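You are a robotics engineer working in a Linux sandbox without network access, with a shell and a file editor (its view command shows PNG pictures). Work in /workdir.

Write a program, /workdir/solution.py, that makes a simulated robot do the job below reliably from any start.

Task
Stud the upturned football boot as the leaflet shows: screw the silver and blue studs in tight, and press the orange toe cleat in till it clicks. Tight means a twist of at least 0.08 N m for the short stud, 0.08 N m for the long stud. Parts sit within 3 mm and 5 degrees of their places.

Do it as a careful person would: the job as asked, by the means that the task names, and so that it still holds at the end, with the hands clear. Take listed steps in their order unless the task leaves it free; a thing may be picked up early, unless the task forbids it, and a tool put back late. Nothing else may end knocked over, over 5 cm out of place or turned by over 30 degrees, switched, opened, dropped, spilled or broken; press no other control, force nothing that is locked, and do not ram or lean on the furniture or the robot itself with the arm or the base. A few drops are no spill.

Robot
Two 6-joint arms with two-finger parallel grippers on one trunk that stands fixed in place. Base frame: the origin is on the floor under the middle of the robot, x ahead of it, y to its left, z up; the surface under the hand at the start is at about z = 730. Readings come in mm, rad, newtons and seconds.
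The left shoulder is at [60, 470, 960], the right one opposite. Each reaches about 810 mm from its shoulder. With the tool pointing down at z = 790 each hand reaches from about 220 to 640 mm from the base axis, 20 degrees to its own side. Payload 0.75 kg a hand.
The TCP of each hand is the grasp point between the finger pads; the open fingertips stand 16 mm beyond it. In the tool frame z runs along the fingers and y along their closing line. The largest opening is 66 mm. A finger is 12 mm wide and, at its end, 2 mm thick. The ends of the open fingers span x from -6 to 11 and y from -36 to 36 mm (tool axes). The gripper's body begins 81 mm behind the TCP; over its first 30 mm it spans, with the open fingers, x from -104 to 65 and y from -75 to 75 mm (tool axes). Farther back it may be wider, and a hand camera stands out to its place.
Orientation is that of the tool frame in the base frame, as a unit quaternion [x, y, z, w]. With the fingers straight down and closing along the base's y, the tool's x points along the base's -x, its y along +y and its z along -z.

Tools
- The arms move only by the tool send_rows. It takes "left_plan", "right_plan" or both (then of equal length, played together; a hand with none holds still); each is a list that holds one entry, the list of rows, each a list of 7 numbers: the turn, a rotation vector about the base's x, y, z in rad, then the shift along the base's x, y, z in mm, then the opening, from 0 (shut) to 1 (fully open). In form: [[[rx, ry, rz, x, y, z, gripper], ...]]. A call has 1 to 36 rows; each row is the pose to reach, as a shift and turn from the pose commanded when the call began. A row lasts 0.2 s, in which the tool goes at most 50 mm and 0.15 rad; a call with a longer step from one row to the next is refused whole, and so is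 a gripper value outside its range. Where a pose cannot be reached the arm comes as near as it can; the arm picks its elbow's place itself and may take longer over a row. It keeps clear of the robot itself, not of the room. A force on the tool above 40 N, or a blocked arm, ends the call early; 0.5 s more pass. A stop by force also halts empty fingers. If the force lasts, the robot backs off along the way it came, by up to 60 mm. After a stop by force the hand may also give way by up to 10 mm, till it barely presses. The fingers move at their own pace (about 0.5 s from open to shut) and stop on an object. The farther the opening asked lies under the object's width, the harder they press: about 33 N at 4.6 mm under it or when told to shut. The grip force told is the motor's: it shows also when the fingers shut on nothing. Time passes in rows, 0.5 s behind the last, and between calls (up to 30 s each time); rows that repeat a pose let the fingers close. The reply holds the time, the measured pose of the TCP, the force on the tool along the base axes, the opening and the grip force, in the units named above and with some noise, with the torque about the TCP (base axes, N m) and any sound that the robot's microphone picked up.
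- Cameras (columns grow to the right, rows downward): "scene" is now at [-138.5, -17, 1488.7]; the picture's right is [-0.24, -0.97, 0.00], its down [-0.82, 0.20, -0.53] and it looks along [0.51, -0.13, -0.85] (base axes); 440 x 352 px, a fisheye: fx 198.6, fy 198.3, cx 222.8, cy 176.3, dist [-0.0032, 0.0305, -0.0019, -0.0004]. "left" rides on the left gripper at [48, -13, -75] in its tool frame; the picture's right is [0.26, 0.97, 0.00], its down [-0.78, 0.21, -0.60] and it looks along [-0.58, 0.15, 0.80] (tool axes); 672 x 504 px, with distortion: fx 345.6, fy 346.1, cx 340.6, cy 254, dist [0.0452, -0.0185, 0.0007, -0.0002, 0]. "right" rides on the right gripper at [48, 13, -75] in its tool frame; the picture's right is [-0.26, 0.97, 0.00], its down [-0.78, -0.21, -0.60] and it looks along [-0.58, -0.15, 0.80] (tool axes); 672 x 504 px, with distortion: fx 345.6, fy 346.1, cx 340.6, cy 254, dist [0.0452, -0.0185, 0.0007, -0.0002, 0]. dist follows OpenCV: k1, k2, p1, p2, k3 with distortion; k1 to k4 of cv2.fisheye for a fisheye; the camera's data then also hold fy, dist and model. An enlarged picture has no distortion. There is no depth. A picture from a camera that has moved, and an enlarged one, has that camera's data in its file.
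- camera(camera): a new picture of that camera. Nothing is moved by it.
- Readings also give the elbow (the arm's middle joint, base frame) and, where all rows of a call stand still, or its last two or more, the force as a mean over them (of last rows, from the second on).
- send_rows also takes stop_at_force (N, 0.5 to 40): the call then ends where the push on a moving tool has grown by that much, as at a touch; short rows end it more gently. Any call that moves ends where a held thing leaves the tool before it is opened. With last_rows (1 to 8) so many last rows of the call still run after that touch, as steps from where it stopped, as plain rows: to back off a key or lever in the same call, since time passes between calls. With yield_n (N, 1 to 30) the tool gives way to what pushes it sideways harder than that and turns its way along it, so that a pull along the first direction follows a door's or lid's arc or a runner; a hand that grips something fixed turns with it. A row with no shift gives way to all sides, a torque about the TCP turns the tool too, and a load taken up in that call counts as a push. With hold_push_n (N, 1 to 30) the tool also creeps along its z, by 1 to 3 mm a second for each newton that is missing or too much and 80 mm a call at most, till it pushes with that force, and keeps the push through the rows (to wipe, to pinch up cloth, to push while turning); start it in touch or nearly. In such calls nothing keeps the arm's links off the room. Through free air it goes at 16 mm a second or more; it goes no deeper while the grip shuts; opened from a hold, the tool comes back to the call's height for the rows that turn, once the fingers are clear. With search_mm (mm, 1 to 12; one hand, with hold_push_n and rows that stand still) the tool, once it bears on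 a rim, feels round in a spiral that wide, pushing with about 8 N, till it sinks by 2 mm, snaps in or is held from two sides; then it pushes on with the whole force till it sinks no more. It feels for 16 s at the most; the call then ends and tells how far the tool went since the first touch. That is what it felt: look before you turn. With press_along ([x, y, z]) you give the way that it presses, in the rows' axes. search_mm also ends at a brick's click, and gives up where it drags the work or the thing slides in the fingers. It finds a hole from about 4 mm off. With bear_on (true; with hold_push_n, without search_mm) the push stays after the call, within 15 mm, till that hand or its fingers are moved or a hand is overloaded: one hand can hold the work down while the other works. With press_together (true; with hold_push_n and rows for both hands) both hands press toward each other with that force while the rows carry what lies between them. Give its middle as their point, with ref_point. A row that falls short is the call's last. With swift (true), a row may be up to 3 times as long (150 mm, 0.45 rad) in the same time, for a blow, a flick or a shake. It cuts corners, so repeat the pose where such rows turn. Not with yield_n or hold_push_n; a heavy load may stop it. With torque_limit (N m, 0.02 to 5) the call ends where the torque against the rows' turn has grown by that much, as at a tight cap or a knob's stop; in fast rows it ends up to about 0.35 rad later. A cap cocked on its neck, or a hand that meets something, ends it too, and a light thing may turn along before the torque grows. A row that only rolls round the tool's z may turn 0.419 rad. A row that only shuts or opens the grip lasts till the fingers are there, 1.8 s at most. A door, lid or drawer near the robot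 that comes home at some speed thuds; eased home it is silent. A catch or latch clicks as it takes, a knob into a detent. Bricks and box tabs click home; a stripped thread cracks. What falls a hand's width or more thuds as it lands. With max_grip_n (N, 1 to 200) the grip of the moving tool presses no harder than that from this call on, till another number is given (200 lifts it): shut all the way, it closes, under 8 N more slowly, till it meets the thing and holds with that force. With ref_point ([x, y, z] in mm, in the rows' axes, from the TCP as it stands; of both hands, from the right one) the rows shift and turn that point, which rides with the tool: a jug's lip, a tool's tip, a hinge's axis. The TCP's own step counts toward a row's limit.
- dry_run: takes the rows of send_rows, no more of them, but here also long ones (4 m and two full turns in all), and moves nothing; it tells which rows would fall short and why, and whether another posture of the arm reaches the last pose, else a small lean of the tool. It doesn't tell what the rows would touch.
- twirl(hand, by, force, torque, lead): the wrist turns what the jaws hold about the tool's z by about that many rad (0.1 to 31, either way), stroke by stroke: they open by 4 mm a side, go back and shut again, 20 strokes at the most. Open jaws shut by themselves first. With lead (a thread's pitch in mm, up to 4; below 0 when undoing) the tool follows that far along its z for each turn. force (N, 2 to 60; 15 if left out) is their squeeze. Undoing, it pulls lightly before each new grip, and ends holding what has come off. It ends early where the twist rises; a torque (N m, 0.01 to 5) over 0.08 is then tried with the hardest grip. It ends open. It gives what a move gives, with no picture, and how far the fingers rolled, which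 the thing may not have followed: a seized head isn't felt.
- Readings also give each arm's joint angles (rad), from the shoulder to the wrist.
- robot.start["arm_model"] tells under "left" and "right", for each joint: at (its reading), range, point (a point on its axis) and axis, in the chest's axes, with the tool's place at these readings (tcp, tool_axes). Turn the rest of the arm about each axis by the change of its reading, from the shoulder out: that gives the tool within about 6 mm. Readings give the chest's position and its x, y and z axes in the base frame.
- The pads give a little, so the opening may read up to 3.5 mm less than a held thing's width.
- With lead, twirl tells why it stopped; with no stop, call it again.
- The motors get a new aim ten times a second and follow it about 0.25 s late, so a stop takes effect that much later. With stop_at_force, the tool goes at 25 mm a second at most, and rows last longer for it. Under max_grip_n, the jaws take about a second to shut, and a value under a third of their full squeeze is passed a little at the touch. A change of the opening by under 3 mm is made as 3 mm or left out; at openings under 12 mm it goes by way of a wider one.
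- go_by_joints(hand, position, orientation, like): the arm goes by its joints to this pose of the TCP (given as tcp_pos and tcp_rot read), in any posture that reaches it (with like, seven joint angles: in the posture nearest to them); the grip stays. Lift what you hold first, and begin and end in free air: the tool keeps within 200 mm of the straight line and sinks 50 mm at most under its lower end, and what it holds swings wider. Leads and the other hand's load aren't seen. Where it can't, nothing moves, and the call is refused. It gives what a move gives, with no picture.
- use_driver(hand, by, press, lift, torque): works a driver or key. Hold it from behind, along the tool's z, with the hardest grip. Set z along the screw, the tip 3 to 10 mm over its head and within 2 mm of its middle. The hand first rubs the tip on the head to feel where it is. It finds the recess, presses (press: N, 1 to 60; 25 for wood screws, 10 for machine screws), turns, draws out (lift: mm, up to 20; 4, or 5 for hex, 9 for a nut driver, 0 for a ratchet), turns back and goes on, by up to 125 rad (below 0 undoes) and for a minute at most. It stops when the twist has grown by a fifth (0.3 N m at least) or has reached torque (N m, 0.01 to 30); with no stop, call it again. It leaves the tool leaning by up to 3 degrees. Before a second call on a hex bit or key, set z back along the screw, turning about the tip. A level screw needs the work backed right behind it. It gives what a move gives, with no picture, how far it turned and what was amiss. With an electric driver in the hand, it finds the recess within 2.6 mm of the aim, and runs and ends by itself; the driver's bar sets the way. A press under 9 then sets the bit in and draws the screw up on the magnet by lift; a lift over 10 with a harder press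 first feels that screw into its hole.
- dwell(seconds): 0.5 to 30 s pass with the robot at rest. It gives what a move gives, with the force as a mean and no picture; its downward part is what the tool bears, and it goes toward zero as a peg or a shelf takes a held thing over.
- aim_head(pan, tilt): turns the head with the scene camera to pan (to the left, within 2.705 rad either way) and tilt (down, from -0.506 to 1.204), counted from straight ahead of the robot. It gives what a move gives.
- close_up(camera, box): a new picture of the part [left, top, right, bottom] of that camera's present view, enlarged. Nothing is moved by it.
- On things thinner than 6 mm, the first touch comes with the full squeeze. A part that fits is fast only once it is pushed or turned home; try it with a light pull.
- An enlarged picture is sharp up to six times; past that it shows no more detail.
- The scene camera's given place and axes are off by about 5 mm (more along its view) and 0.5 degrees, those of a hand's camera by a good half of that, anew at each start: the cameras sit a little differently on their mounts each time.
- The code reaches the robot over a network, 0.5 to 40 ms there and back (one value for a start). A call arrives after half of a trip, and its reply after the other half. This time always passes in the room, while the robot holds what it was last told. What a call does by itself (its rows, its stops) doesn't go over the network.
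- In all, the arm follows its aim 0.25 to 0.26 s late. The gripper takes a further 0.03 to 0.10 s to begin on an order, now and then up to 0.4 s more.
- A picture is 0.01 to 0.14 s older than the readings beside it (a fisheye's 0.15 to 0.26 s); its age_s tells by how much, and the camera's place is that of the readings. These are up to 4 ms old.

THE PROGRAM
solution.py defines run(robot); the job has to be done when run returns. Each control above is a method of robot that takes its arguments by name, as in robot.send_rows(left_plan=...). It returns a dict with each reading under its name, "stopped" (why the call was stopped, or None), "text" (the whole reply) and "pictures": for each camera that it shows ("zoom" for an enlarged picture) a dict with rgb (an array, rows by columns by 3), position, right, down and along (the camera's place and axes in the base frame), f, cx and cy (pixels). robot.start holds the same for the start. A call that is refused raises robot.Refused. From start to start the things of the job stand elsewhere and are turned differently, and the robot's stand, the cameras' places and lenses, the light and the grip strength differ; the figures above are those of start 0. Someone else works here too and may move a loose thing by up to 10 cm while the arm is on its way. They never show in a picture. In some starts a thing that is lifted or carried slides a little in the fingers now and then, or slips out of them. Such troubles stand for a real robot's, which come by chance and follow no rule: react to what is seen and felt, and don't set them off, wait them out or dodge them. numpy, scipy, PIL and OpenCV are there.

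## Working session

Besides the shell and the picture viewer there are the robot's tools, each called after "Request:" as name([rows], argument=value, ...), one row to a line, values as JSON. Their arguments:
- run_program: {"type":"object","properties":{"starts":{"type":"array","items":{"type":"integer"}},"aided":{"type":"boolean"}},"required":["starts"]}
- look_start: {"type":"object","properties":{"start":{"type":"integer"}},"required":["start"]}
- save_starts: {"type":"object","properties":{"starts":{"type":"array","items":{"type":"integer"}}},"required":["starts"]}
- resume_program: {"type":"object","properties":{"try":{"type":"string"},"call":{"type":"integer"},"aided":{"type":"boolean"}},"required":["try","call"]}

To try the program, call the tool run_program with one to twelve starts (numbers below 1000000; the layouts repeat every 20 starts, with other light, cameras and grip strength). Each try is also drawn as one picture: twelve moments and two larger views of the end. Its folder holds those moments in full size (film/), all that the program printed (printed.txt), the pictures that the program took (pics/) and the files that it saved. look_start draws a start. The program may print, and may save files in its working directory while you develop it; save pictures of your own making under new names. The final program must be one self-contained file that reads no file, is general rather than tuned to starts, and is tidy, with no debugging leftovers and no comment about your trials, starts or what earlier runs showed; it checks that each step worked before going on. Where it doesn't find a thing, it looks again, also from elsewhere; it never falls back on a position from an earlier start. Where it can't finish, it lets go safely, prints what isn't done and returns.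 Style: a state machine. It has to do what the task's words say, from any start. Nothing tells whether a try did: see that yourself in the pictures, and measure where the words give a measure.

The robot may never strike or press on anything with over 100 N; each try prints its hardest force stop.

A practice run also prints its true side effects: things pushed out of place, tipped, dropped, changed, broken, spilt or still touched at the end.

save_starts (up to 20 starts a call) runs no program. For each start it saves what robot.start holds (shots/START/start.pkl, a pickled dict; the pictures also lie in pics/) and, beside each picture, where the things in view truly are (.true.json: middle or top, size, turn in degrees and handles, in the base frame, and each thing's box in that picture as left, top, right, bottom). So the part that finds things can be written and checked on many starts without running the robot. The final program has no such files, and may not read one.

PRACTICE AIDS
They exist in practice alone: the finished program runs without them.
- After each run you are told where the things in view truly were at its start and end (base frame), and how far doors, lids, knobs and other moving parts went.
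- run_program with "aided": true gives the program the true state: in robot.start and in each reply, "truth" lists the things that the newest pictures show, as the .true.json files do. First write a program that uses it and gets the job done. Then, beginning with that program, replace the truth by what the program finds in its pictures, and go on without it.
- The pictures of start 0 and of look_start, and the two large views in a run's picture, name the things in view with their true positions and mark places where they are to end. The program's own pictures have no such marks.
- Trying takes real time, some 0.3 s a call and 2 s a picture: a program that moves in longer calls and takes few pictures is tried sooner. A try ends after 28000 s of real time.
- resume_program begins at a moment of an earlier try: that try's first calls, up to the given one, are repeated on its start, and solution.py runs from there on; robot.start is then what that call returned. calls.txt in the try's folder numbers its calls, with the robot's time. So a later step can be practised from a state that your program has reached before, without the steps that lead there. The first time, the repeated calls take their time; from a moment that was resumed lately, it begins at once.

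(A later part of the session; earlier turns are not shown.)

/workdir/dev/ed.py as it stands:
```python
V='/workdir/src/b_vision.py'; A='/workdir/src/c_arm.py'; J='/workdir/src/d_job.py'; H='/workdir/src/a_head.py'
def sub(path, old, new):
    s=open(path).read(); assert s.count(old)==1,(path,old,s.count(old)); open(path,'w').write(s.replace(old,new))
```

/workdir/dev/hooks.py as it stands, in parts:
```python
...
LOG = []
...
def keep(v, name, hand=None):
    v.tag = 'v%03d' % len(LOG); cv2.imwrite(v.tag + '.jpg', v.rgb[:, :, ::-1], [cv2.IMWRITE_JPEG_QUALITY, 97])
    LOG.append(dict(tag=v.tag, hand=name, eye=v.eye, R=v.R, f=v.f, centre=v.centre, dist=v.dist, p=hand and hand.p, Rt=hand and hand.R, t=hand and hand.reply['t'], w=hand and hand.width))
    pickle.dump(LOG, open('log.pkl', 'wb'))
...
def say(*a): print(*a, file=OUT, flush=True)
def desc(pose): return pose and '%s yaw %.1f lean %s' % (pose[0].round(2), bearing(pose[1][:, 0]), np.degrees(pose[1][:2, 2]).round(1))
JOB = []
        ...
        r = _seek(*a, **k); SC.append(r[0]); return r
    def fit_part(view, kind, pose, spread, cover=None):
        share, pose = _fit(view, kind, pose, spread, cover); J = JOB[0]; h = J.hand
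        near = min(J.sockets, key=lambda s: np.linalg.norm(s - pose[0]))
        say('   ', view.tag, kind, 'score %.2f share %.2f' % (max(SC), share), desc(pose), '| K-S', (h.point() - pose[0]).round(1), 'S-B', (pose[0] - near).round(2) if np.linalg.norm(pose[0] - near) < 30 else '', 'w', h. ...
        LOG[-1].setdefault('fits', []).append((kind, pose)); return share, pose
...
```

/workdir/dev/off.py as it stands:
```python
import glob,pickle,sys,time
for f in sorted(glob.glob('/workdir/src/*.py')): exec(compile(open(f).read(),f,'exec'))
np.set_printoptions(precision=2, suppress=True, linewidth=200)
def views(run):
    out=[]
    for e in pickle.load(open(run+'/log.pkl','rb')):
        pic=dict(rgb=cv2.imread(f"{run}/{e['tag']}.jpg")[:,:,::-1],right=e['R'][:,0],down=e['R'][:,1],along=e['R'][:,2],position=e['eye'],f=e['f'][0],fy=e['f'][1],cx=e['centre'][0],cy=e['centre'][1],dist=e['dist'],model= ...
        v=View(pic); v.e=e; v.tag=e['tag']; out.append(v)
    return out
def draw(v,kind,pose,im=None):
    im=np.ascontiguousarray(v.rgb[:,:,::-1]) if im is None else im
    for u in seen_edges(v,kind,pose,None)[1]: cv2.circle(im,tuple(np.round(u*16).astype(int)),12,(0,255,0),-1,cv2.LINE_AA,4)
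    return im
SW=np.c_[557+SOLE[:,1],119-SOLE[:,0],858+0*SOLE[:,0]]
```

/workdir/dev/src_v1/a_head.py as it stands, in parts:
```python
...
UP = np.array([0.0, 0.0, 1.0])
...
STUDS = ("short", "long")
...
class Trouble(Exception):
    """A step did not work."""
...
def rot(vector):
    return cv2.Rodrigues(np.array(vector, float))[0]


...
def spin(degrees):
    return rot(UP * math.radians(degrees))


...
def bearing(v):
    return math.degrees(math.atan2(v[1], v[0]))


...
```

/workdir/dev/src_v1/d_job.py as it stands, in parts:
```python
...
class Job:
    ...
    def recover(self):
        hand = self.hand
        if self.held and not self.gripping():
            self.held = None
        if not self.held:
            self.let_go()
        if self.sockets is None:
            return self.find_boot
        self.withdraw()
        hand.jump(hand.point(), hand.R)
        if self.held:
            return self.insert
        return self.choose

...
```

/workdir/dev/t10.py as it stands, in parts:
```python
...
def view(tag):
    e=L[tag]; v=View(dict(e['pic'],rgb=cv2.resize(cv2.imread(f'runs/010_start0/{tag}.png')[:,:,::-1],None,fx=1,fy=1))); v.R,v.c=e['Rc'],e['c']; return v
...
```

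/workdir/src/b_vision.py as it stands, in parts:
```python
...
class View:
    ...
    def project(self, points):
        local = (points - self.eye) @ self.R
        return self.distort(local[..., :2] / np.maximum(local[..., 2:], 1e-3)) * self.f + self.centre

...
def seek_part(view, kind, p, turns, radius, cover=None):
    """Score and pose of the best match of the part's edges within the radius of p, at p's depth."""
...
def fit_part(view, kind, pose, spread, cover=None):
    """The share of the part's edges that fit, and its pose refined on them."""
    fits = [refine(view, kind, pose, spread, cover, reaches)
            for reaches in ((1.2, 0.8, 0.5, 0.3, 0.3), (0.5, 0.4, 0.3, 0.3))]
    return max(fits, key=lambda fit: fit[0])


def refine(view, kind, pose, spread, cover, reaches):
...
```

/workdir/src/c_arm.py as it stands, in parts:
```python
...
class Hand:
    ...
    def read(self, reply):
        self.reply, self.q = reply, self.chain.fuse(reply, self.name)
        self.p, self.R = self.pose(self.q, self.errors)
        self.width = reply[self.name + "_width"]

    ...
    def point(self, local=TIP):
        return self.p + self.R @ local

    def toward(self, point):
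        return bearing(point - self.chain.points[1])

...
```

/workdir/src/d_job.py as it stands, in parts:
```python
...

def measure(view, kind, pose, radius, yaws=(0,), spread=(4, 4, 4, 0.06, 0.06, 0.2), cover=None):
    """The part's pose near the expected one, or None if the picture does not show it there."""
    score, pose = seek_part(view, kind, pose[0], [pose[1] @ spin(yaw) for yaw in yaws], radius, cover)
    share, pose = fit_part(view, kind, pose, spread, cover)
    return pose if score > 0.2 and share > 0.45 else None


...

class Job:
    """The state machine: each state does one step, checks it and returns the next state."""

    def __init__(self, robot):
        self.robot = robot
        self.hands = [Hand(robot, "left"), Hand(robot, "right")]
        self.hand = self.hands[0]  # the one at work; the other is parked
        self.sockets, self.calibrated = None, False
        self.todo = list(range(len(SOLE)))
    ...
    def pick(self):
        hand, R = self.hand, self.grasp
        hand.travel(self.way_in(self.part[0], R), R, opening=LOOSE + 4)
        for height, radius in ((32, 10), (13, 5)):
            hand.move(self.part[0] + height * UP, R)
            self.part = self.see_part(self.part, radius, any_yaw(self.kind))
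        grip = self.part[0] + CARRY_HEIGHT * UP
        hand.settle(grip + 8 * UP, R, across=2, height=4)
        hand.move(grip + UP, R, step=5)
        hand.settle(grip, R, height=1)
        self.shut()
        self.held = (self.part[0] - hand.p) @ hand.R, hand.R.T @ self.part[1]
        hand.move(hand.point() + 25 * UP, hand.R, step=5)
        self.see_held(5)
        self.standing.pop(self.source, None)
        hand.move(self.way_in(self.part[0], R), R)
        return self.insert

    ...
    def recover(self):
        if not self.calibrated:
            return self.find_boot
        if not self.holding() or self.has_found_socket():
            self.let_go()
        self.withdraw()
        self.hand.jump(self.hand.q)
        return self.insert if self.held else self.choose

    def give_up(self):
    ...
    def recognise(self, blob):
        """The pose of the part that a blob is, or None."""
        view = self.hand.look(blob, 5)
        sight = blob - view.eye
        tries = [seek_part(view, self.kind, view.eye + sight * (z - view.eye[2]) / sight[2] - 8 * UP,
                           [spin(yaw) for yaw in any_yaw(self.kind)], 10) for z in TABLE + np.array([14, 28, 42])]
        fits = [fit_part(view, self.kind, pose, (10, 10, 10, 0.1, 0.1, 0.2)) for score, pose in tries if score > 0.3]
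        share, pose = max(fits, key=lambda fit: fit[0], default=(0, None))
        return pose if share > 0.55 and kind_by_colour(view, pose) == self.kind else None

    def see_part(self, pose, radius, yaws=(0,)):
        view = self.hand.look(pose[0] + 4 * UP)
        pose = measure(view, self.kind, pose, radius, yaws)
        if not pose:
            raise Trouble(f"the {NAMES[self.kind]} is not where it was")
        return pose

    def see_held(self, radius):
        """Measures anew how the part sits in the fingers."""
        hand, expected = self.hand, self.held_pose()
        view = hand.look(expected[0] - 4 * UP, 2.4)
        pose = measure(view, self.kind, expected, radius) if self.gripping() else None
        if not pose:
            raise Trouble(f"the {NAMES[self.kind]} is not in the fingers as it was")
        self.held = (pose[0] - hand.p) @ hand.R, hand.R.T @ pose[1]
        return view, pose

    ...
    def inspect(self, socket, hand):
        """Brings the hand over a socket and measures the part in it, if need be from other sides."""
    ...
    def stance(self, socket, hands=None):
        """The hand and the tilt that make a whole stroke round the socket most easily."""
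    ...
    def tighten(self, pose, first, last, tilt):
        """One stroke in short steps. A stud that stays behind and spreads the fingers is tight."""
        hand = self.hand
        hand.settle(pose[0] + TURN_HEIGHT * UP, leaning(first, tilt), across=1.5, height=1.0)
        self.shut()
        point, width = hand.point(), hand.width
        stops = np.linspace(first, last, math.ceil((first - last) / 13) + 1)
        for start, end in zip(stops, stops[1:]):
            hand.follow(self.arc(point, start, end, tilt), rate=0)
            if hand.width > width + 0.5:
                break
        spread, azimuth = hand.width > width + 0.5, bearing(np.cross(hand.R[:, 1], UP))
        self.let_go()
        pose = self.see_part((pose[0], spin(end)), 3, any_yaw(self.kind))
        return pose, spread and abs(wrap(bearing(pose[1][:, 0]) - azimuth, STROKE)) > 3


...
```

View /tmp/m.png

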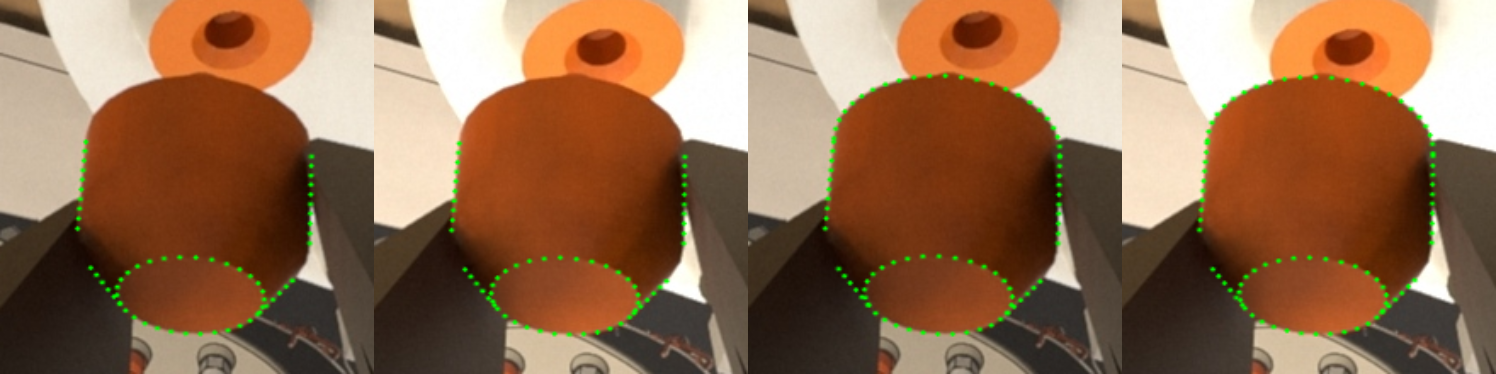

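```bash
cd /workdir && python - <<'E'
exec(open('/workdir/dev/ed.py').read())
s=open(J).read()
a=s.index('def measure(view'); b=s.index('class Job:')
s=s[:a]+'''def measure(view, kind, pose, radius, turns=(), spread=(4, 4, 4, 0.06, 0.06, 0.2), cover=None):
    """The part's pose near the expected one, as it is or turned, or None if it is not to be seen."""
    p, R = pose
    seeds = [seek_part(view, kind, p, options, radius, cover) for options in ([R], [R @ t for t in turns]) if options]
    fits = [fit_part(view, kind, seed, spread, cover) for score, seed in seeds if score > 0.2]
    share, pose = max(fits, key=lambda fit: fit[0], default=(0, None))
    return pose if share > 0.45 else None


def any_yaw(kind):
    return [spin(yaw) for yaw in (np.arange(-30, 30, 7.5) if kind in STUDS else (0,))]


def any_lean():
    return [rot(np.radians([a, b, 0])) for a in range(-15, 16, 5) for b in range(-15, 16, 5)]


'''+s[b:]
open(J,'w').write(s)
sub(J,'[spin(yaw) for yaw in any_yaw(self.kind)], 10)','any_yaw(self.kind), 10)')
sub(J,'def see_part(self, pose, radius, yaws=(0,)):','def see_part(self, pose, radius, turns=()):')
sub(J,'measure(view, self.kind, pose, radius, yaws)','measure(view, self.kind, pose, radius, turns)')
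sub(J,'measure(view, self.kind, expected, radius) if','measure(view, self.kind, expected, radius, any_lean()) if')
E
cat > /tmp/v.py <<'E'
exec(open('dev/off.py').read())
from multiprocessing import Pool
def one(run):
    out=[]; held=None
    for v in views(run):
        if 'fits' not in v.e or v.e['w'] is None or v.e['w']>19: held=None; continue
        kind,old=v.e['fits'][0]; Rt=v.e['Rt']
        exp=(v.e['p']+Rt@held[0],Rt@held[1]) if held else old
        t0=time.time(); new=measure(v,kind,exp,5,any_lean()); dt=time.time()-t0
        sh=lambda p: refine(v,kind,p,(.01,.01,.01,1e-4,1e-4,1e-4),None,(0.3,))[0]
        if new is None: out.append((run,v.tag,kind,99,99,0,0,dt)); continue
        out.append((run,v.tag,kind,np.linalg.norm(new[0]-old[0]),np.degrees(np.arccos(min(1,new[1][:,2]@old[1][:,2]))),sh(old),sh(new),dt))
        held=((new[0]-v.e['p'])@Rt,Rt.T@new[1])
    return out
cv2.setNumThreads(1)
with Pool(8) as P: R=sum(P.map(one,sorted(glob.glob('runs/02[34]_*'))),[])
for kind in ('short','long','cleat'):
    a=np.array([r[3:] for r in R if r[2]==kind]); print(kind,len(a),'shift',np.percentile(a[:,0],[50,90,99]),'lean',np.percentile(a[:,1],[50,90,99]),'time',a[:,4].mean())
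for r in R:
    if r[4]>2 or r[3]>0.8: print(r[0][5:],r[1],r[2],np.array(r[3:7]))
E
nproc; time python /tmp/v.py; grep "^==" runs/024_start845613/trace.txt | cut -c1-60 | sed -n 1,12p
```

```text
2
Still running in the background as job /tmp/bash_jobs.1000/663e6d706e41 (pid 5409).
```

```bash
cat /tmp/bash_jobs.1000/663e6d706e41/stdout; ps aux | grep v.py | head -12; free -m
```

```text
2
agent     5565  0.0  0.0   4320  2692 ?        S    14:10   0:00 grep v.py
               total        used        free      shared  buff/cache   available
Mem:            3984        3611         420          13         153         373
Swap:              0           0           0
```

```bash
kill -- -$(cat /tmp/bash_jobs.1000/663e6d706e41/pid); cd /workdir && python - <<'E'
s=open('dev/off.py').read()
s=s.replace("def views(run):\n    out=[]\n","def views(run, keep=lambda e: True):\n").replace("        pic=dict(","        if not keep(e): continue\n        pic=dict(").replace("out.append(v)\n    return out","yield v")
open('dev/off.py','w').write(s)
s=open('/tmp/v.py').read()
s=s.replace("for v in views(run):","last=-9\n    for v in views(run, lambda e: 'fits' in e and e['w'] is not None and e['w']<19):").replace("if 'fits' not in v.e or v.e['w'] is None or v.e['w']>19: held=None; continue","n=int(v.tag[1:]); held=held if n==last+1 else None; last=n").replace("Pool(8)","Pool(2)")
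open('/tmp/v.py','w').write(s)
E
time timeout 550 python /tmp/v.py; grep "^==" runs/024_start845613/trace.txt | cut -c1-60 | sed -n 1,12p
```

```text
short 384 shift [0.03 0.16 0.58] lean [0.06 0.32 1.7 ] time 0.462216022113959
long 288 shift [0.02 0.12 0.39] lean [0.06 0.29 0.83] time 0.4565536802013715
cleat 103 shift [0.06 0.32 1.22] lean [0.07 0.25 9.1 ] time 0.3311010286645982
024_start118226 v028 short [1.1  2.18 0.48 0.54]
024_start118226 v097 long [1.62 0.28 0.58 0.54]
024_start12036 v024 short [1.53 2.48 0.54 0.61]
024_start12036 v026 short [2.   0.86 0.49 0.54]
024_start482190 v024 short [0.27 2.21 0.61 0.56]
024_start482190 v096 cleat [1.39 8.94 0.39 0.77]
024_start482190 v097 cleat [1.04 9.1  0.39 0.73]
024_start482190 v098 cleat [1.22 9.06 0.39 0.73]
024_start482190 v099 cleat [1.08 8.76 0.37 0.76]
024_start482190 v100 cleat [0.85 9.3  0.44 0.79]
024_start482190 v101 cleat [1.1  8.75 0.4  0.74]
024_start482190 v102 cleat [0.81 8.43 0.42 0.74]
024_start482190 v103 cleat [0.95 8.06 0.35 0.74]
== find_boot todo [0] left t0 call 0
== calibrate todo [0] left t3 call 4
== find_part todo [0] right t66 call 59
== pick todo [0] left t99 call 100
== insert todo [0] left t116 call 115
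== release todo [0] left t127 call 126
== screw todo [0] left t131 call 131
== find_part todo [1] left t131 call 131
== pick todo [1] left t168 call 179
== insert todo [1] left t184 call 193
== release todo [1] left t197 call 207
== screw todo [1] left t202 call 212
real	3m1.586s
user	5m29.999s
sys	0m1.116s
```

```bash
cd /workdir && sed -n 3,32p runs/024_start845613/trace.txt | cut -c1-130; cat > dev/shares.py <<'E'
import re,glob,sys,collections,numpy as np
S=collections.defaultdict(list)
for run in sorted(glob.glob(sys.argv[1])):
    st=None; best={}
    for l in open(run+'/trace.txt'):
        if l.startswith('=='): st=l.split()[1]
        m=re.match(r'\s+(v\d+) (\w+) score ([\d.]+) share ([\d.]+).* w ([\d.]+)',l)
        if m:
            k=(m[1],m[2]); o=best.get(k,(0,0))
            best[k]=(max(o[0],float(m[4])),max(o[1],float(m[3])),st,float(m[5])<19)
    for (tag,kind),(sh,sc,st,held) in best.items():
        if st!='find_part': S[(kind,'held' if held and kind!='boss' else st)].append((sh,sc,run[5:],tag))
for k,l in sorted(S.items()):
    l.sort(); a=np.array([x[:2] for x in l]); print(k,len(l),'share',np.percentile(a[:,0],[0,1,10,50]).round(2),'score',np.percentile(a[:,1],[0,1,50]).round(2),[x[2:] for x in l[:2]])
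E
python dev/shares.py 'runs/02[234]_*'
```

```text
== find_part todo [0] right t66 call 59
    v021 short score 0.39 share 0.24 [ 509.45 -514.2   738.02] yaw -13.4 lean [ 2.1 -0.8] | K-S [-38.4 287.7 192.2] S-B  w 65.9
    v021 short score 0.00 share 0.19 [ 505.65 -496.42  754.76] yaw -32.3 lean [-0.7 -1. ] | K-S [-34.6 269.9 175.5] S-B  w 65.9
    v021 short score 0.00 share 0.22 [ 502.8  -486.96  764.  ] yaw -17.4 lean [-0.3 -0.2] | K-S [-31.8 260.4 166.3] S-B  w 65.9
    v022 short score 0.64 share 0.14 [ 519.67 -209.17  737.27] yaw -6.2 lean [ 1.7 -0.8] | K-S [-48.5 -17.2 193.1] S-B  w 65.9
    v022 short score 0.00 share 0.23 [ 517.76 -209.69  744.8 ] yaw 4.7 lean [-4.   0.9] | K-S [-46.6 -16.7 185.6] S-B  w 65.9
    v022 short score 0.00 share 0.64 [ 512.91 -209.81  754.05] yaw 0.3 lean [-0.2 -0.2] | K-S [-41.7 -16.5 176.4] S-B  w 65.9
    v024 short score 0.60 share 0.19 [ 572.82 -208.91  737.42] yaw 13.1 lean [1.5 0.3] | K-S [-101.6  -16.9  193. ] S-B  w 65.9
    v024 short score 0.00 share 0.22 [ 561.02 -209.67  755.13] yaw -2.5 lean [-1.6 -0.6] | K-S [-89.8 -16.2 175.3] S-B  w 65.9
    v024 short score 0.00 share 0.29 [ 555.74 -209.38  765.43] yaw 0.4 lean [-1.2 -0.2] | K-S [-84.5 -16.5 165. ] S-B  w 65.9
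    v028 short score 0.38 share 0.19 [ 509.6  -518.38  735.58] yaw -8.4 lean [ 1.2 -0. ] | K-S [-80.  291.  196.4] S-B  w 65.9
    v028 short score 0.00 share 0.21 [ 502.14 -498.15  754.09] yaw -7.3 lean [ 0.3 -2.2] | K-S [-72.5 270.8 177.9] S-B  w 65.9
    v028 short score 0.00 share 0.27 [ 498.17 -488.62  763.75] yaw -9.4 lean [-0.3 -0.1] | K-S [-68.5 261.3 168.2] S-B  w 65.9
    v029 short score 0.60 share 0.18 [ 526.36 -210.07  733.23] yaw -10.1 lean [ 0.7 -1.2] | K-S [-96.9 -17.2 198.7] S-B  w 65.9
    v029 short score 0.00 share 0.31 [ 513.07 -210.42  754.64] yaw 0.1 lean [-1.1 -0.2] | K-S [-83.6 -16.9 177.3] S-B  w 65.9
    v029 short score 0.00 share 0.25 [ 513.32 -210.4   756.99] yaw 0.1 lean [-4.8 -0.4] | K-S [-83.8 -16.9 175. ] S-B  w 65.9
    v036 short score 0.67 share 0.21 [532.41 259.84 742.21] yaw -12.3 lean [-0.8  0. ] | K-S [ -7.2  16.7 189.1] S-B  w 65.9
    v036 short score 0.00 share 0.89 [530.66 259.93 751.46] yaw 0.4 lean [0.2 0.2] | K-S [ -5.5  16.6 179.8] S-B  w 65.9
    v036 short score 0.00 share 0.90 [530.66 259.93 751.5 ] yaw 0.4 lean [0.2 0.2] | K-S [ -5.5  16.6 179.8] S-B  w 65.9
    plan True 0 az -60 tilt 52 az -59 tilt 52
== pick todo [0] left t99 call 100
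    v037 short score 0.64 share 0.83 [531.52 258.47 751.03] yaw 0.7 lean [-0.2  0.3] | K-S [ 2.2  1.5 33.6] S-B  w 31.9
    v038 short score 0.62 share 0.80 [531.3  258.04 750.84] yaw 0.7 lean [-0.1  0.2] | K-S [ 2.   0.8 13.9] S-B  w 31.9
      settle [2.  0.8 4.4] 1 [ 0.9 -1.   0.5] [50. 16.  2.  0.]
      settle [ 0.9 -0.2  1.5] 1 [ 1.1  0.1 -0. ] [50. 15.  3.  0.]
    v039 short score 0.50 share 0.72 [531.19 259.27 774.82] yaw 1.0 lean [ 0.  -0.1] | K-S [-0.2 -0.3  0.1] S-B  w 14.7
== insert todo [0] left t116 call 115
    v040 short score 0.39 share 0.70 [565.14  -7.71 912.88] yaw 1.0 lean [0.1 0.3] | K-S [-0.2 -0.2  0.2] S-B  w 14.7
      settle [-1.7  1.1  1.9] 1 [-0.1  0.   0.3] [54. 17.  4.  0.]
    v041 short score 0.21 share 0.65 [587.98 -46.82 875.23] yaw 0.7 lean [-0.1 -0.3] | K-S [-0.1 -0.3  0.2] S-B [-0.31  0.41 14.33
('boss', 'insert') 290 share [0.   0.61 0.68 0.76] score [0.17 0.55 0.77] [('022_start21', 'v036'), ('024_start482190', 'v084')]
('cleat', 'held') 151 share [0.35 0.38 0.69 0.77] score [0.37 0.38 0.65] [('024_start482190', 'v096'), ('024_start482190', 'v103')]
('cleat', 'pick') 74 share [0.81 0.81 0.87 0.92] score [0.81 0.82 0.86] [('023_start43', 'v131'), ('023_start38', 'v132')]
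('cleat', 'press') 70 share [0.77 0.8  0.84 0.9 ] score [0.74 0.75 0.8 ] [('023_start44', 'v140'), ('023_start33', 'v145')]
('cleat', 'release') 35 share [0.84 0.84 0.87 0.92] score [0.75 0.76 0.81] [('023_start33', 'v144'), ('023_start43', 'v136')]
('long', 'held') 432 share [0.49 0.54 0.62 0.69] score [0.46 0.53 0.66] [('024_start12036', 'v086'), ('023_start40', 'v094')]
('long', 'pick') 216 share [0.72 0.72 0.76 0.82] score [0.67 0.68 0.74] [('023_start36', 'v121'), ('023_start33', 'v117')]
('long', 'release') 108 share [0.71 0.72 0.76 0.81] score [0.55 0.55 0.68] [('023_start33', 'v103'), ('024_start482190', 'v076')]
('long', 'screw') 317 share [0.65 0.68 0.73 0.79] score [0.66 0.67 0.74] [('023_start34', 'v124'), ('023_start41', 'v121')]
('long', 'take_over') 36 share [0.82 0.82 0.84 0.86] score [0.74 0.74 0.77] [('022_start19', 'v099'), ('024_start118226', 'v084')]
('short', 'held') 580 share [0.46 0.53 0.63 0.7 ] score [0.21 0.28 0.52] [('024_start12036', 'v026'), ('024_start12036', 'v046')]
('short', 'pick') 288 share [0.72 0.74 0.77 0.8 ] score [0.52 0.54 0.66] [('023_start40', 'v072'), ('022_start31', 'v055')]
('short', 'release') 143 share [0.63 0.66 0.72 0.77] score [0.3  0.35 0.62] [('022_start31', 'v028'), ('022_start27', 'v028')]
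('short', 'screw') 654 share [0.17 0.62 0.73 0.79] score [0.35 0.46 0.65] [('022_start29', 'v064'), ('023_start37', 'v063')]
```

```bash
cd /workdir && cat > dev/show.py <<'E'
exec(open('dev/off.py').read())
ims=[]
for a in sys.argv[1:]:
    run,t=a.split(':'); v=next(views('runs/'+run,lambda e:e['tag']==t)); k=v.e['fits'][0][0]
    p=max((f[1] for f in v.e['fits'] if f[0]==k),key=lambda p:refine(v,k,p,(.01,.01,.01,1e-4,1e-4,1e-4),None,(0.3,))[0])
    im=draw(v,k,p,v.rgb[:,:,::-1].copy()); c=np.clip(v.project(p[0]+5*UP).astype(int),125,v.size-125)
    cut=lambda im: cv2.resize(im[c[1]-125:c[1]+125,c[0]-125:c[0]+125],None,fx=1.2,fy=1.2)
    ims.append(np.vstack([cut(v.rgb[:,:,::-1].copy()),cut(im)]))
cv2.imwrite('/tmp/m.png',np.hstack(ims))
E
python dev/show.py 024_start12036:v026 024_start12036:v046 024_start845613:v041 024_start118226:v028 022_start29:v064; grep -B4 -A4 "v064" runs/022_start29/trace.txt | cut -c1-150; grep -A16 "v024" runs/024_start12036/trace.txt | cut -c1-150
```

```text
    v062 short score 0.53 share 0.71 [592.59   0.71 861.24] yaw 4.0 lean [ 0.2 -0.5] | K-S [ 0.5 -1.1  1. ] S-B [-0.01  0.33  5.61] w 15.0
== release todo [2] left t495 call 262
    v063 short score 0.53 share 0.77 [592.46   0.28 861.13] yaw 3.9 lean [-0.1 -0.4] | K-S [ 0.6 -1.5  2.8] S-B [-0.14 -0.1   5.51] w 27.9
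== screw todo [2] left t499 call 266
    v064 short score 0.35 share 0.17 [594.61   2.25 860.86] yaw -24.8 lean [0.7 1.3] | K-S [-3.1 -1.2 19.8] S-B [2.01 1.87 5.24] w 27.9
    v065 short score 0.52 share 0.80 [592.44   0.37 861.49] yaw 3.6 lean [-0.  -0.1] | K-S [-1.3 -0.4 19. ] S-B [-0.16 -0.01  5.87] w 27.9
      settle [ 0.   0.9 -0.7] 0 [ 0.   0.9 -0.7] [52. 16.  5.  0.]
      settle [-0.9  0.2 -2.2] 2 [0.1 0.7 1. ] [51. 16.  4.  0.]
      settle [-1.4 -0.2 -1.4] 0 [-1.4 -0.2 -1.4] [51. 16.  4.  0.]
    v024 short score 0.59 share 0.54 [491.09 266.57 774.78] yaw 2.7 lean [ 0.1 -0.6] | K-S [-0.8  0.2  0.3] S-B  w 14.8
== insert todo [0] left t90 call 83
    v025 short score 0.47 share 0.52 [556.04 -10.66 910.49] yaw 19.4 lean [ 0.2 -0.8] | K-S [-0.7 -0.2  0.4] S-B  w 14.8
      settle [-1.7  1.8 -0.9] 1 [0.3 0.3 0.2] [51. 16.  2. -0.]
    v026 short score 0.42 share 0.46 [588.49 -42.43 873.97] yaw 19.8 lean [0.2 0.2] | K-S [-0.5 -0.3  0.4] S-B [ 0.29  0.33 15.26] w 14.8
    v026 boss score 0.67 share 0.80 [588.16 -42.53 858.63] yaw 0.0 lean [-0.1 -0.1] | K-S [-0.2 -0.2 15.7] S-B [-0.05  0.23 -0.08] w 14.8
      settle [0.3 0.1 1.3] 0 [0.3 0.1 1.3] [51. 16.  2. -0.]
    contact [0.3 0.5 4.8] f [-5.8, 6.0, 6.1]
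    v027 short score 0.41 share 0.57 [588.72 -42.35 863.63] yaw 16.5 lean [ 0.  -0.5] | K-S [-0.8  0.   0.5] S-B [0.51 0.42 4.92] w 14.8
== release todo [0] left t102 call 94
    v028 short score 0.39 share 0.72 [587.94 -42.32 863.76] yaw 16.3 lean [0.1 0. ] | K-S [-0.9  0.5 -2.7] S-B [-0.26  0.44  5.05] w 27.8
== screw todo [0] left t106 call 99
== find_part todo [1] left t106 call 99
    v031 short score 0.65 share 0.38 [540.44 264.96 745.76] yaw -1.5 lean [1.3 1.9] | K-S [-96.4  13.8 184. ] S-B  w 65.9
    v031 short score 0.00 share 0.72 [537.45 265.32 752.9 ] yaw -0.2 lean [-0.5 -0. ] | K-S [-93.4  13.5 176.9] S-B  w 65.9
    v031 short score 0.00 share 0.68 [537.25 265.3  753.26] yaw -0.2 lean [-0.4  0.1] | K-S [-93.2  13.5 176.5] S-B  w 65.9
    plan True 1 az -60 tilt 46 az -63 tilt 46
```

View /tmp/m.png

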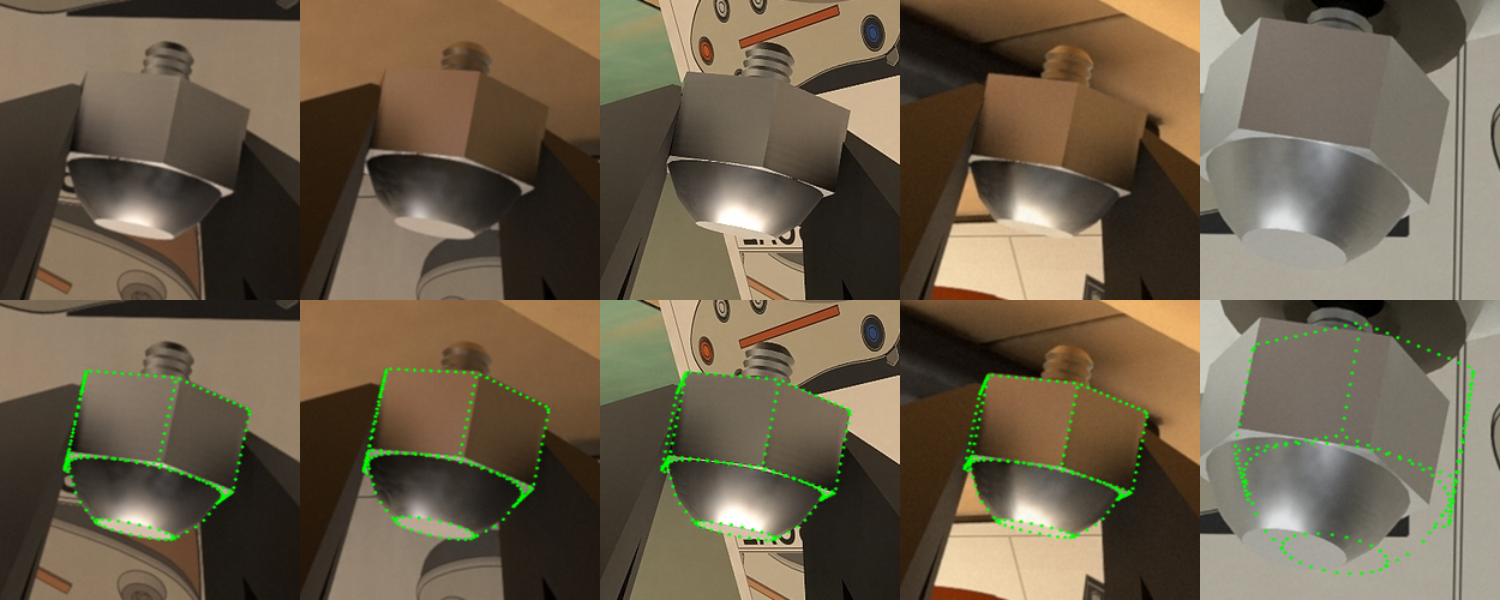

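```bash
cd /workdir && python - <<'E'
exec(open('/workdir/dev/ed.py').read())
sub(J,'''    seeds = [seek_part(view, kind, p, options, radius, cover) for options in ([R], [R @ t for t in turns]) if options]
    fits = [fit_part(view, kind, seed, spread, cover) for score, seed in seeds if score > 0.2]
    share, pose = max(fits, key=lambda fit: fit[0], default=(0, None))
    return pose if share > 0.45 else None
''','''    seeds = [pose, seek_part(view, kind, p, [R], radius, cover)[1]]
    if turns:
        seeds.append(seek_part(view, kind, p, [R @ turn for turn in turns], radius, cover)[1])
    share, pose = max((fit_part(view, kind, seed, spread, cover) for seed in seeds), key=lambda fit: fit[0])
    return pose if share > 0.45 else None
''')
sub(J,'''        self.held = (self.part[0] - hand.p) @ hand.R, hand.R.T @ self.part[1]
''','''        self.held = (self.part[0] - hand.p) @ hand.R, hand.R.T @ spin(hand.azimuth())
''')
sub(J,"bearing(np.cross(hand.R[:, 1], UP))","hand.azimuth()")
sub(A,'''    def toward(self, point):''','''    def azimuth(self):
        return bearing(np.cross(self.R[:, 1], UP))

    def toward(self, point):''')
sub(J,'''        return self.insert if self.held else self.choose
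''','''        if not self.held:
            return self.choose
        self.approach = spin(6 * self.failures * (-1) ** self.failures) @ self.approach  # another view each time
        return self.insert
''')
s=open('dev/hooks.py').read()
a=s.index("    def fit_part(view"); b=s.index("    _plan = ")
s=s[:a]+'''    FITS = []
    def fit_part(*a, **k):
        FITS.append(_fit(*a, **k)); return FITS[-1]
    def report(view, kind):
        if not FITS: return
        share, pose = max(FITS, key=lambda f: f[0]); J = JOB[0]; h = J.hand
        near = min(J.sockets, key=lambda s: np.linalg.norm(s - pose[0]))
        say('   ', view.tag, kind, 'score %.2f share %.2f' % (max(SC), share), desc(pose), '| K-S', (h.point() - pose[0]).round(1), 'S-B', (pose[0] - near).round(2) if np.linalg.norm(pose[0] - near) < 30 else '', 'w', h.width); SC[:] = [0]; FITS[:] = []
        LOG[-1].setdefault('fits', []).append((kind, pose))
    _measure = measure
    def measure(view, kind, *a, **k):
        r = _measure(view, kind, *a, **k); report(view, kind); return r
    _recognise = Job.recognise
    def recognise(self, blob):
        r = _recognise(self, blob); report(type('V', (), dict(tag=LOG[-1]['tag'])), self.kind); return r
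    Job.recognise = recognise
'''+s[b:]
open('dev/hooks.py','w').write(s)
E
cat > dev/faults.py <<'E'

def screw(self):
    self.inspect(self.todo[0], self.stance(self.todo[0])[0]); return self.tick_off
Job.screw = screw
_choose = Job.choose
MARKED = set()
def choose(self):
    if self.todo and self.todo[0] not in MARKED:
        MARKED.add(self.todo[0]); self.standing[self.todo[0]] = 5.3
    return _choose(self)
Job.choose = choose
_see_socket = Job.see_socket
def see_socket(self, top):
    if self.failures < 1 + self.todo[0] % 4: raise Trouble('injected')
    return _see_socket(self, top)
Job.see_socket = see_socket
E
dev/mk faults
```

```text
(no output)
```

Request:
run_program(starts=[482190,12036,845613,118226,300001,300002], aided=true)

```text
start 482190: the program ran to its end; ended at 648 s after 610 calls; force stops 0; side effects: none; picture: runs/025_start482190/film.png
truly, at the start (base frame, mm): short stud middle [485.0, 255.0, 754.0], turned -90.0 degrees; short stud middle [533.0, 255.0, 754.0], turned -90.0 degrees; short stud middle [581.0, 255.0, 754.0], turned -90.0 degrees; short stud middle [629.0, 255.0, 754.0], turned -90.0 degrees; long stud middle [509.0, -215.0, 757.0], turned -90.0 degrees; long stud middle [557.0, -215.0, 757.0], turned -90.0 degrees; toe cleat middle [605.0, -215.0, 753.0], turned -90.0 degrees
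truly, at the end (base frame, mm): short stud middle [586.0, -52.0, 867.0], turned -74.0 degrees; short stud middle [530.0, 0.0, 867.0], turned -41.0 degrees; toe cleat middle [553.0, -93.0, 861.0], turned -41.0 degrees; flaking footbed middle [597.0, -530.0, 732.0], turned 0.0 degrees; laces middle [382.0, 675.0, 739.0], turned -2.0 degrees; brush middle [257.0, 675.0, 741.0], turned 2.0 degrees
screw: no silver stud sits in the socket
screw: no silver stud sits in the socket
insert: injected
screw: no silver stud sits in the socket
insert: injected
insert: injected
screw: no silver stud sits in the socket
insert: injected
insert: injected
insert: injected
screw: no blue stud sits in the socket
screw: no blue stud sits in the socket
insert: injected
press: no toe cleat sits in the socket
insert: injected
insert: injected
The boot is studded.

start 12036: the program ran to its end; ended at 652 s after 635 calls; force stops 0; side effects: none; picture: runs/025_start12036/film.png
truly, at the start (base frame, mm): short stud middle [485.0, 255.0, 754.0], turned -90.0 degrees; short stud middle [533.0, 255.0, 754.0], turned -90.0 degrees; short stud middle [581.0, 255.0, 754.0], turned -90.0 degrees; short stud middle [629.0, 255.0, 754.0], turned -90.0 degrees; new footbed middle [572.0, -760.0, 748.0], turned 0.0 degrees; flaking footbed middle [597.0, -530.0, 732.0], turned 0.0 degrees
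truly, at the end (base frame, mm): short stud middle [586.0, -52.0, 867.0], turned -74.0 degrees; short stud middle [530.0, 0.0, 867.0], turned -41.0 degrees; toe cleat middle [553.0, -93.0, 861.0], turned -104.0 degrees; flaking footbed middle [597.0, -530.0, 732.0], turned 0.0 degrees; laces middle [382.0, 675.0, 739.0], turned -2.0 degrees; brush middle [257.0, 675.0, 741.0], turned 2.0 degrees
screw: no silver stud sits in the socket
screw: no silver stud sits in the socket
insert: injected
screw: no silver stud sits in the socket
insert: injected
insert: injected
screw: no silver stud sits in the socket
insert: injected
insert: injected
insert: injected
screw: no blue stud sits in the socket
screw: no blue stud sits in the socket
insert: injected
press: no toe cleat sits in the socket
insert: injected
insert: injected
The boot is studded.

start 845613: the program ran to its end; ended at 763 s after 757 calls; force stops 0; side effects: none; picture: runs/025_start845613/film.png
truly, at the start (base frame, mm): short stud middle [485.0, 255.0, 754.0], turned -90.0 degrees; short stud middle [533.0, 255.0, 754.0], turned -90.0 degrees; short stud middle [581.0, 255.0, 754.0], turned -90.0 degrees; short stud middle [629.0, 255.0, 754.0], turned -90.0 degrees; long stud middle [509.0, -215.0, 757.0], turned -90.0 degrees; long stud middle [557.0, -215.0, 757.0], turned -90.0 degrees; toe cleat middle [605.0, -215.0, 753.0], turned -90.0 degrees
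truly, at the end (base frame, mm): short stud middle [586.0, -52.0, 867.0], turned -90.0 degrees; short stud middle [530.0, 0.0, 867.0], turned -73.0 degrees; toe cleat middle [553.0, -93.0, 861.0], turned -132.0 degrees; flaking footbed middle [597.0, -530.0, 732.0], turned 0.0 degrees; laces middle [382.0, 675.0, 739.0], turned -2.0 degrees; brush middle [257.0, 675.0, 741.0], turned 2.0 degrees
screw: no silver stud sits in the socket
screw: no silver stud sits in the socket
insert: injected
screw: no silver stud sits in the socket
insert: injected
insert: injected
screw: no silver stud sits in the socket
insert: injected
insert: injected
insert: injected
screw: no blue stud sits in the socket
screw: no blue stud sits in the socket
insert: injected
press: no toe cleat sits in the socket
insert: injected
insert: injected
The boot is studded.

start 118226: the program ran to its end; ended at 670 s after 651 calls; force stops 0; side effects: none; picture: runs/025_start118226/film.png
truly, at the start (base frame, mm): short stud middle [485.0, 255.0, 754.0], turned -90.0 degrees; short stud middle [533.0, 255.0, 754.0], turned -90.0 degrees; short stud middle [581.0, 255.0, 754.0], turned -90.0 degrees; short stud middle [629.0, 255.0, 754.0], turned -90.0 degrees; long stud middle [509.0, -215.0, 757.0], turned -90.0 degrees; long stud middle [557.0, -215.0, 757.0], turned -90.0 degrees; toe cleat middle [605.0, -215.0, 753.0], turned -90.0 degrees
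truly, at the end (base frame, mm): short stud middle [586.0, -52.0, 867.0], turned -60.0 degrees; short stud middle [530.0, 0.0, 867.0], turned -73.0 degrees; toe cleat middle [553.0, -93.0, 861.0], turned -133.0 degrees; laces middle [382.0, 675.0, 739.0], turned -2.0 degrees; brush middle [257.0, 675.0, 741.0], turned 2.0 degrees; flaking footbed middle [597.0, -530.0, 732.0], turned 0.0 degrees; eraser middle [492.0, 685.0, 739.0], turned -86.0 degrees
screw: no silver stud sits in the socket
screw: no silver stud sits in the socket
insert: injected
screw: no silver stud sits in the socket
insert: injected
insert: injected
screw: no silver stud sits in the socket
insert: injected
insert: injected
insert: injected
screw: no blue stud sits in the socket
screw: no blue stud sits in the socket
insert: injected
press: no toe cleat sits in the socket
insert: injected
insert: injected
The boot is studded.

start 300001: the program ran to its end; ended at 655 s after 608 calls; force stops 0; side effects: none; picture: runs/025_start300001/film.png
truly, at the start (base frame, mm): short stud middle [485.0, 255.0, 754.0], turned -90.0 degrees; short stud middle [533.0, 255.0, 754.0], turned -90.0 degrees; short stud middle [581.0, 255.0, 754.0], turned -90.0 degrees; short stud middle [629.0, 255.0, 754.0], turned -90.0 degrees; new footbed middle [572.0, -760.0, 748.0], turned 0.0 degrees
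truly, at the end (base frame, mm): short stud middle [586.0, -52.0, 867.0], turned -75.0 degrees; short stud middle [530.0, 0.0, 867.0], turned -72.0 degrees; toe cleat middle [553.0, -93.0, 861.0], turned -62.0 degrees; flaking footbed middle [597.0, -530.0, 732.0], turned 0.0 degrees; laces middle [382.0, 675.0, 739.0], turned -2.0 degrees; brush middle [257.0, 675.0, 741.0], turned 2.0 degrees
screw: no silver stud sits in the socket
screw: no silver stud sits in the socket
insert: injected
screw: no silver stud sits in the socket
insert: injected
insert: injected
screw: no silver stud sits in the socket
insert: injected
insert: injected
insert: injected
screw: no blue stud sits in the socket
screw: no blue stud sits in the socket
insert: injected
press: no toe cleat sits in the socket
insert: injected
insert: injected
The boot is studded.

start 300002: the program ran to its end; ended at 651 s after 620 calls; force stops 0; side effects: none; picture: runs/025_start300002/film.png
truly, at the start (base frame, mm): long stud middle [509.0, -215.0, 757.0], turned -90.0 degrees; long stud middle [557.0, -215.0, 757.0], turned -90.0 degrees; toe cleat middle [605.0, -215.0, 753.0], turned -90.0 degrees; brown tin middle [322.0, 770.0, 740.0], turned -105.0 degrees; brush middle [257.0, 675.0, 741.0], turned 2.0 degrees; laces middle [382.0, 675.0, 739.0], turned -2.0 degrees; black tin middle [232.0, 770.0, 740.0], turned -87.0 degrees; wipes middle [422.0, 770.0, 740.0], turned 3.0 degrees; eraser middle [492.0, 685.0, 739.0], turned -86.0 degrees
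truly, at the end (base frame, mm): short stud middle [586.0, -52.0, 867.0], turned -60.0 degrees; short stud middle [530.0, 0.0, 867.0], turned -42.0 degrees; toe cleat middle [553.0, -93.0, 861.0], turned -130.0 degrees; flaking footbed middle [597.0, -530.0, 732.0], turned 0.0 degrees; laces middle [382.0, 675.0, 739.0], turned -2.0 degrees; brush middle [257.0, 675.0, 741.0], turned 2.0 degrees
screw: no silver stud sits in the socket
screw: no silver stud sits in the socket
insert: injected
screw: no silver stud sits in the socket
insert: injected
insert: injected
screw: no silver stud sits in the socket
insert: injected
insert: injected
insert: injected
screw: no blue stud sits in the socket
screw: no blue stud sits in the socket
insert: injected
press: no toe cleat sits in the socket
insert: injected
insert: injected
The boot is studded.
```

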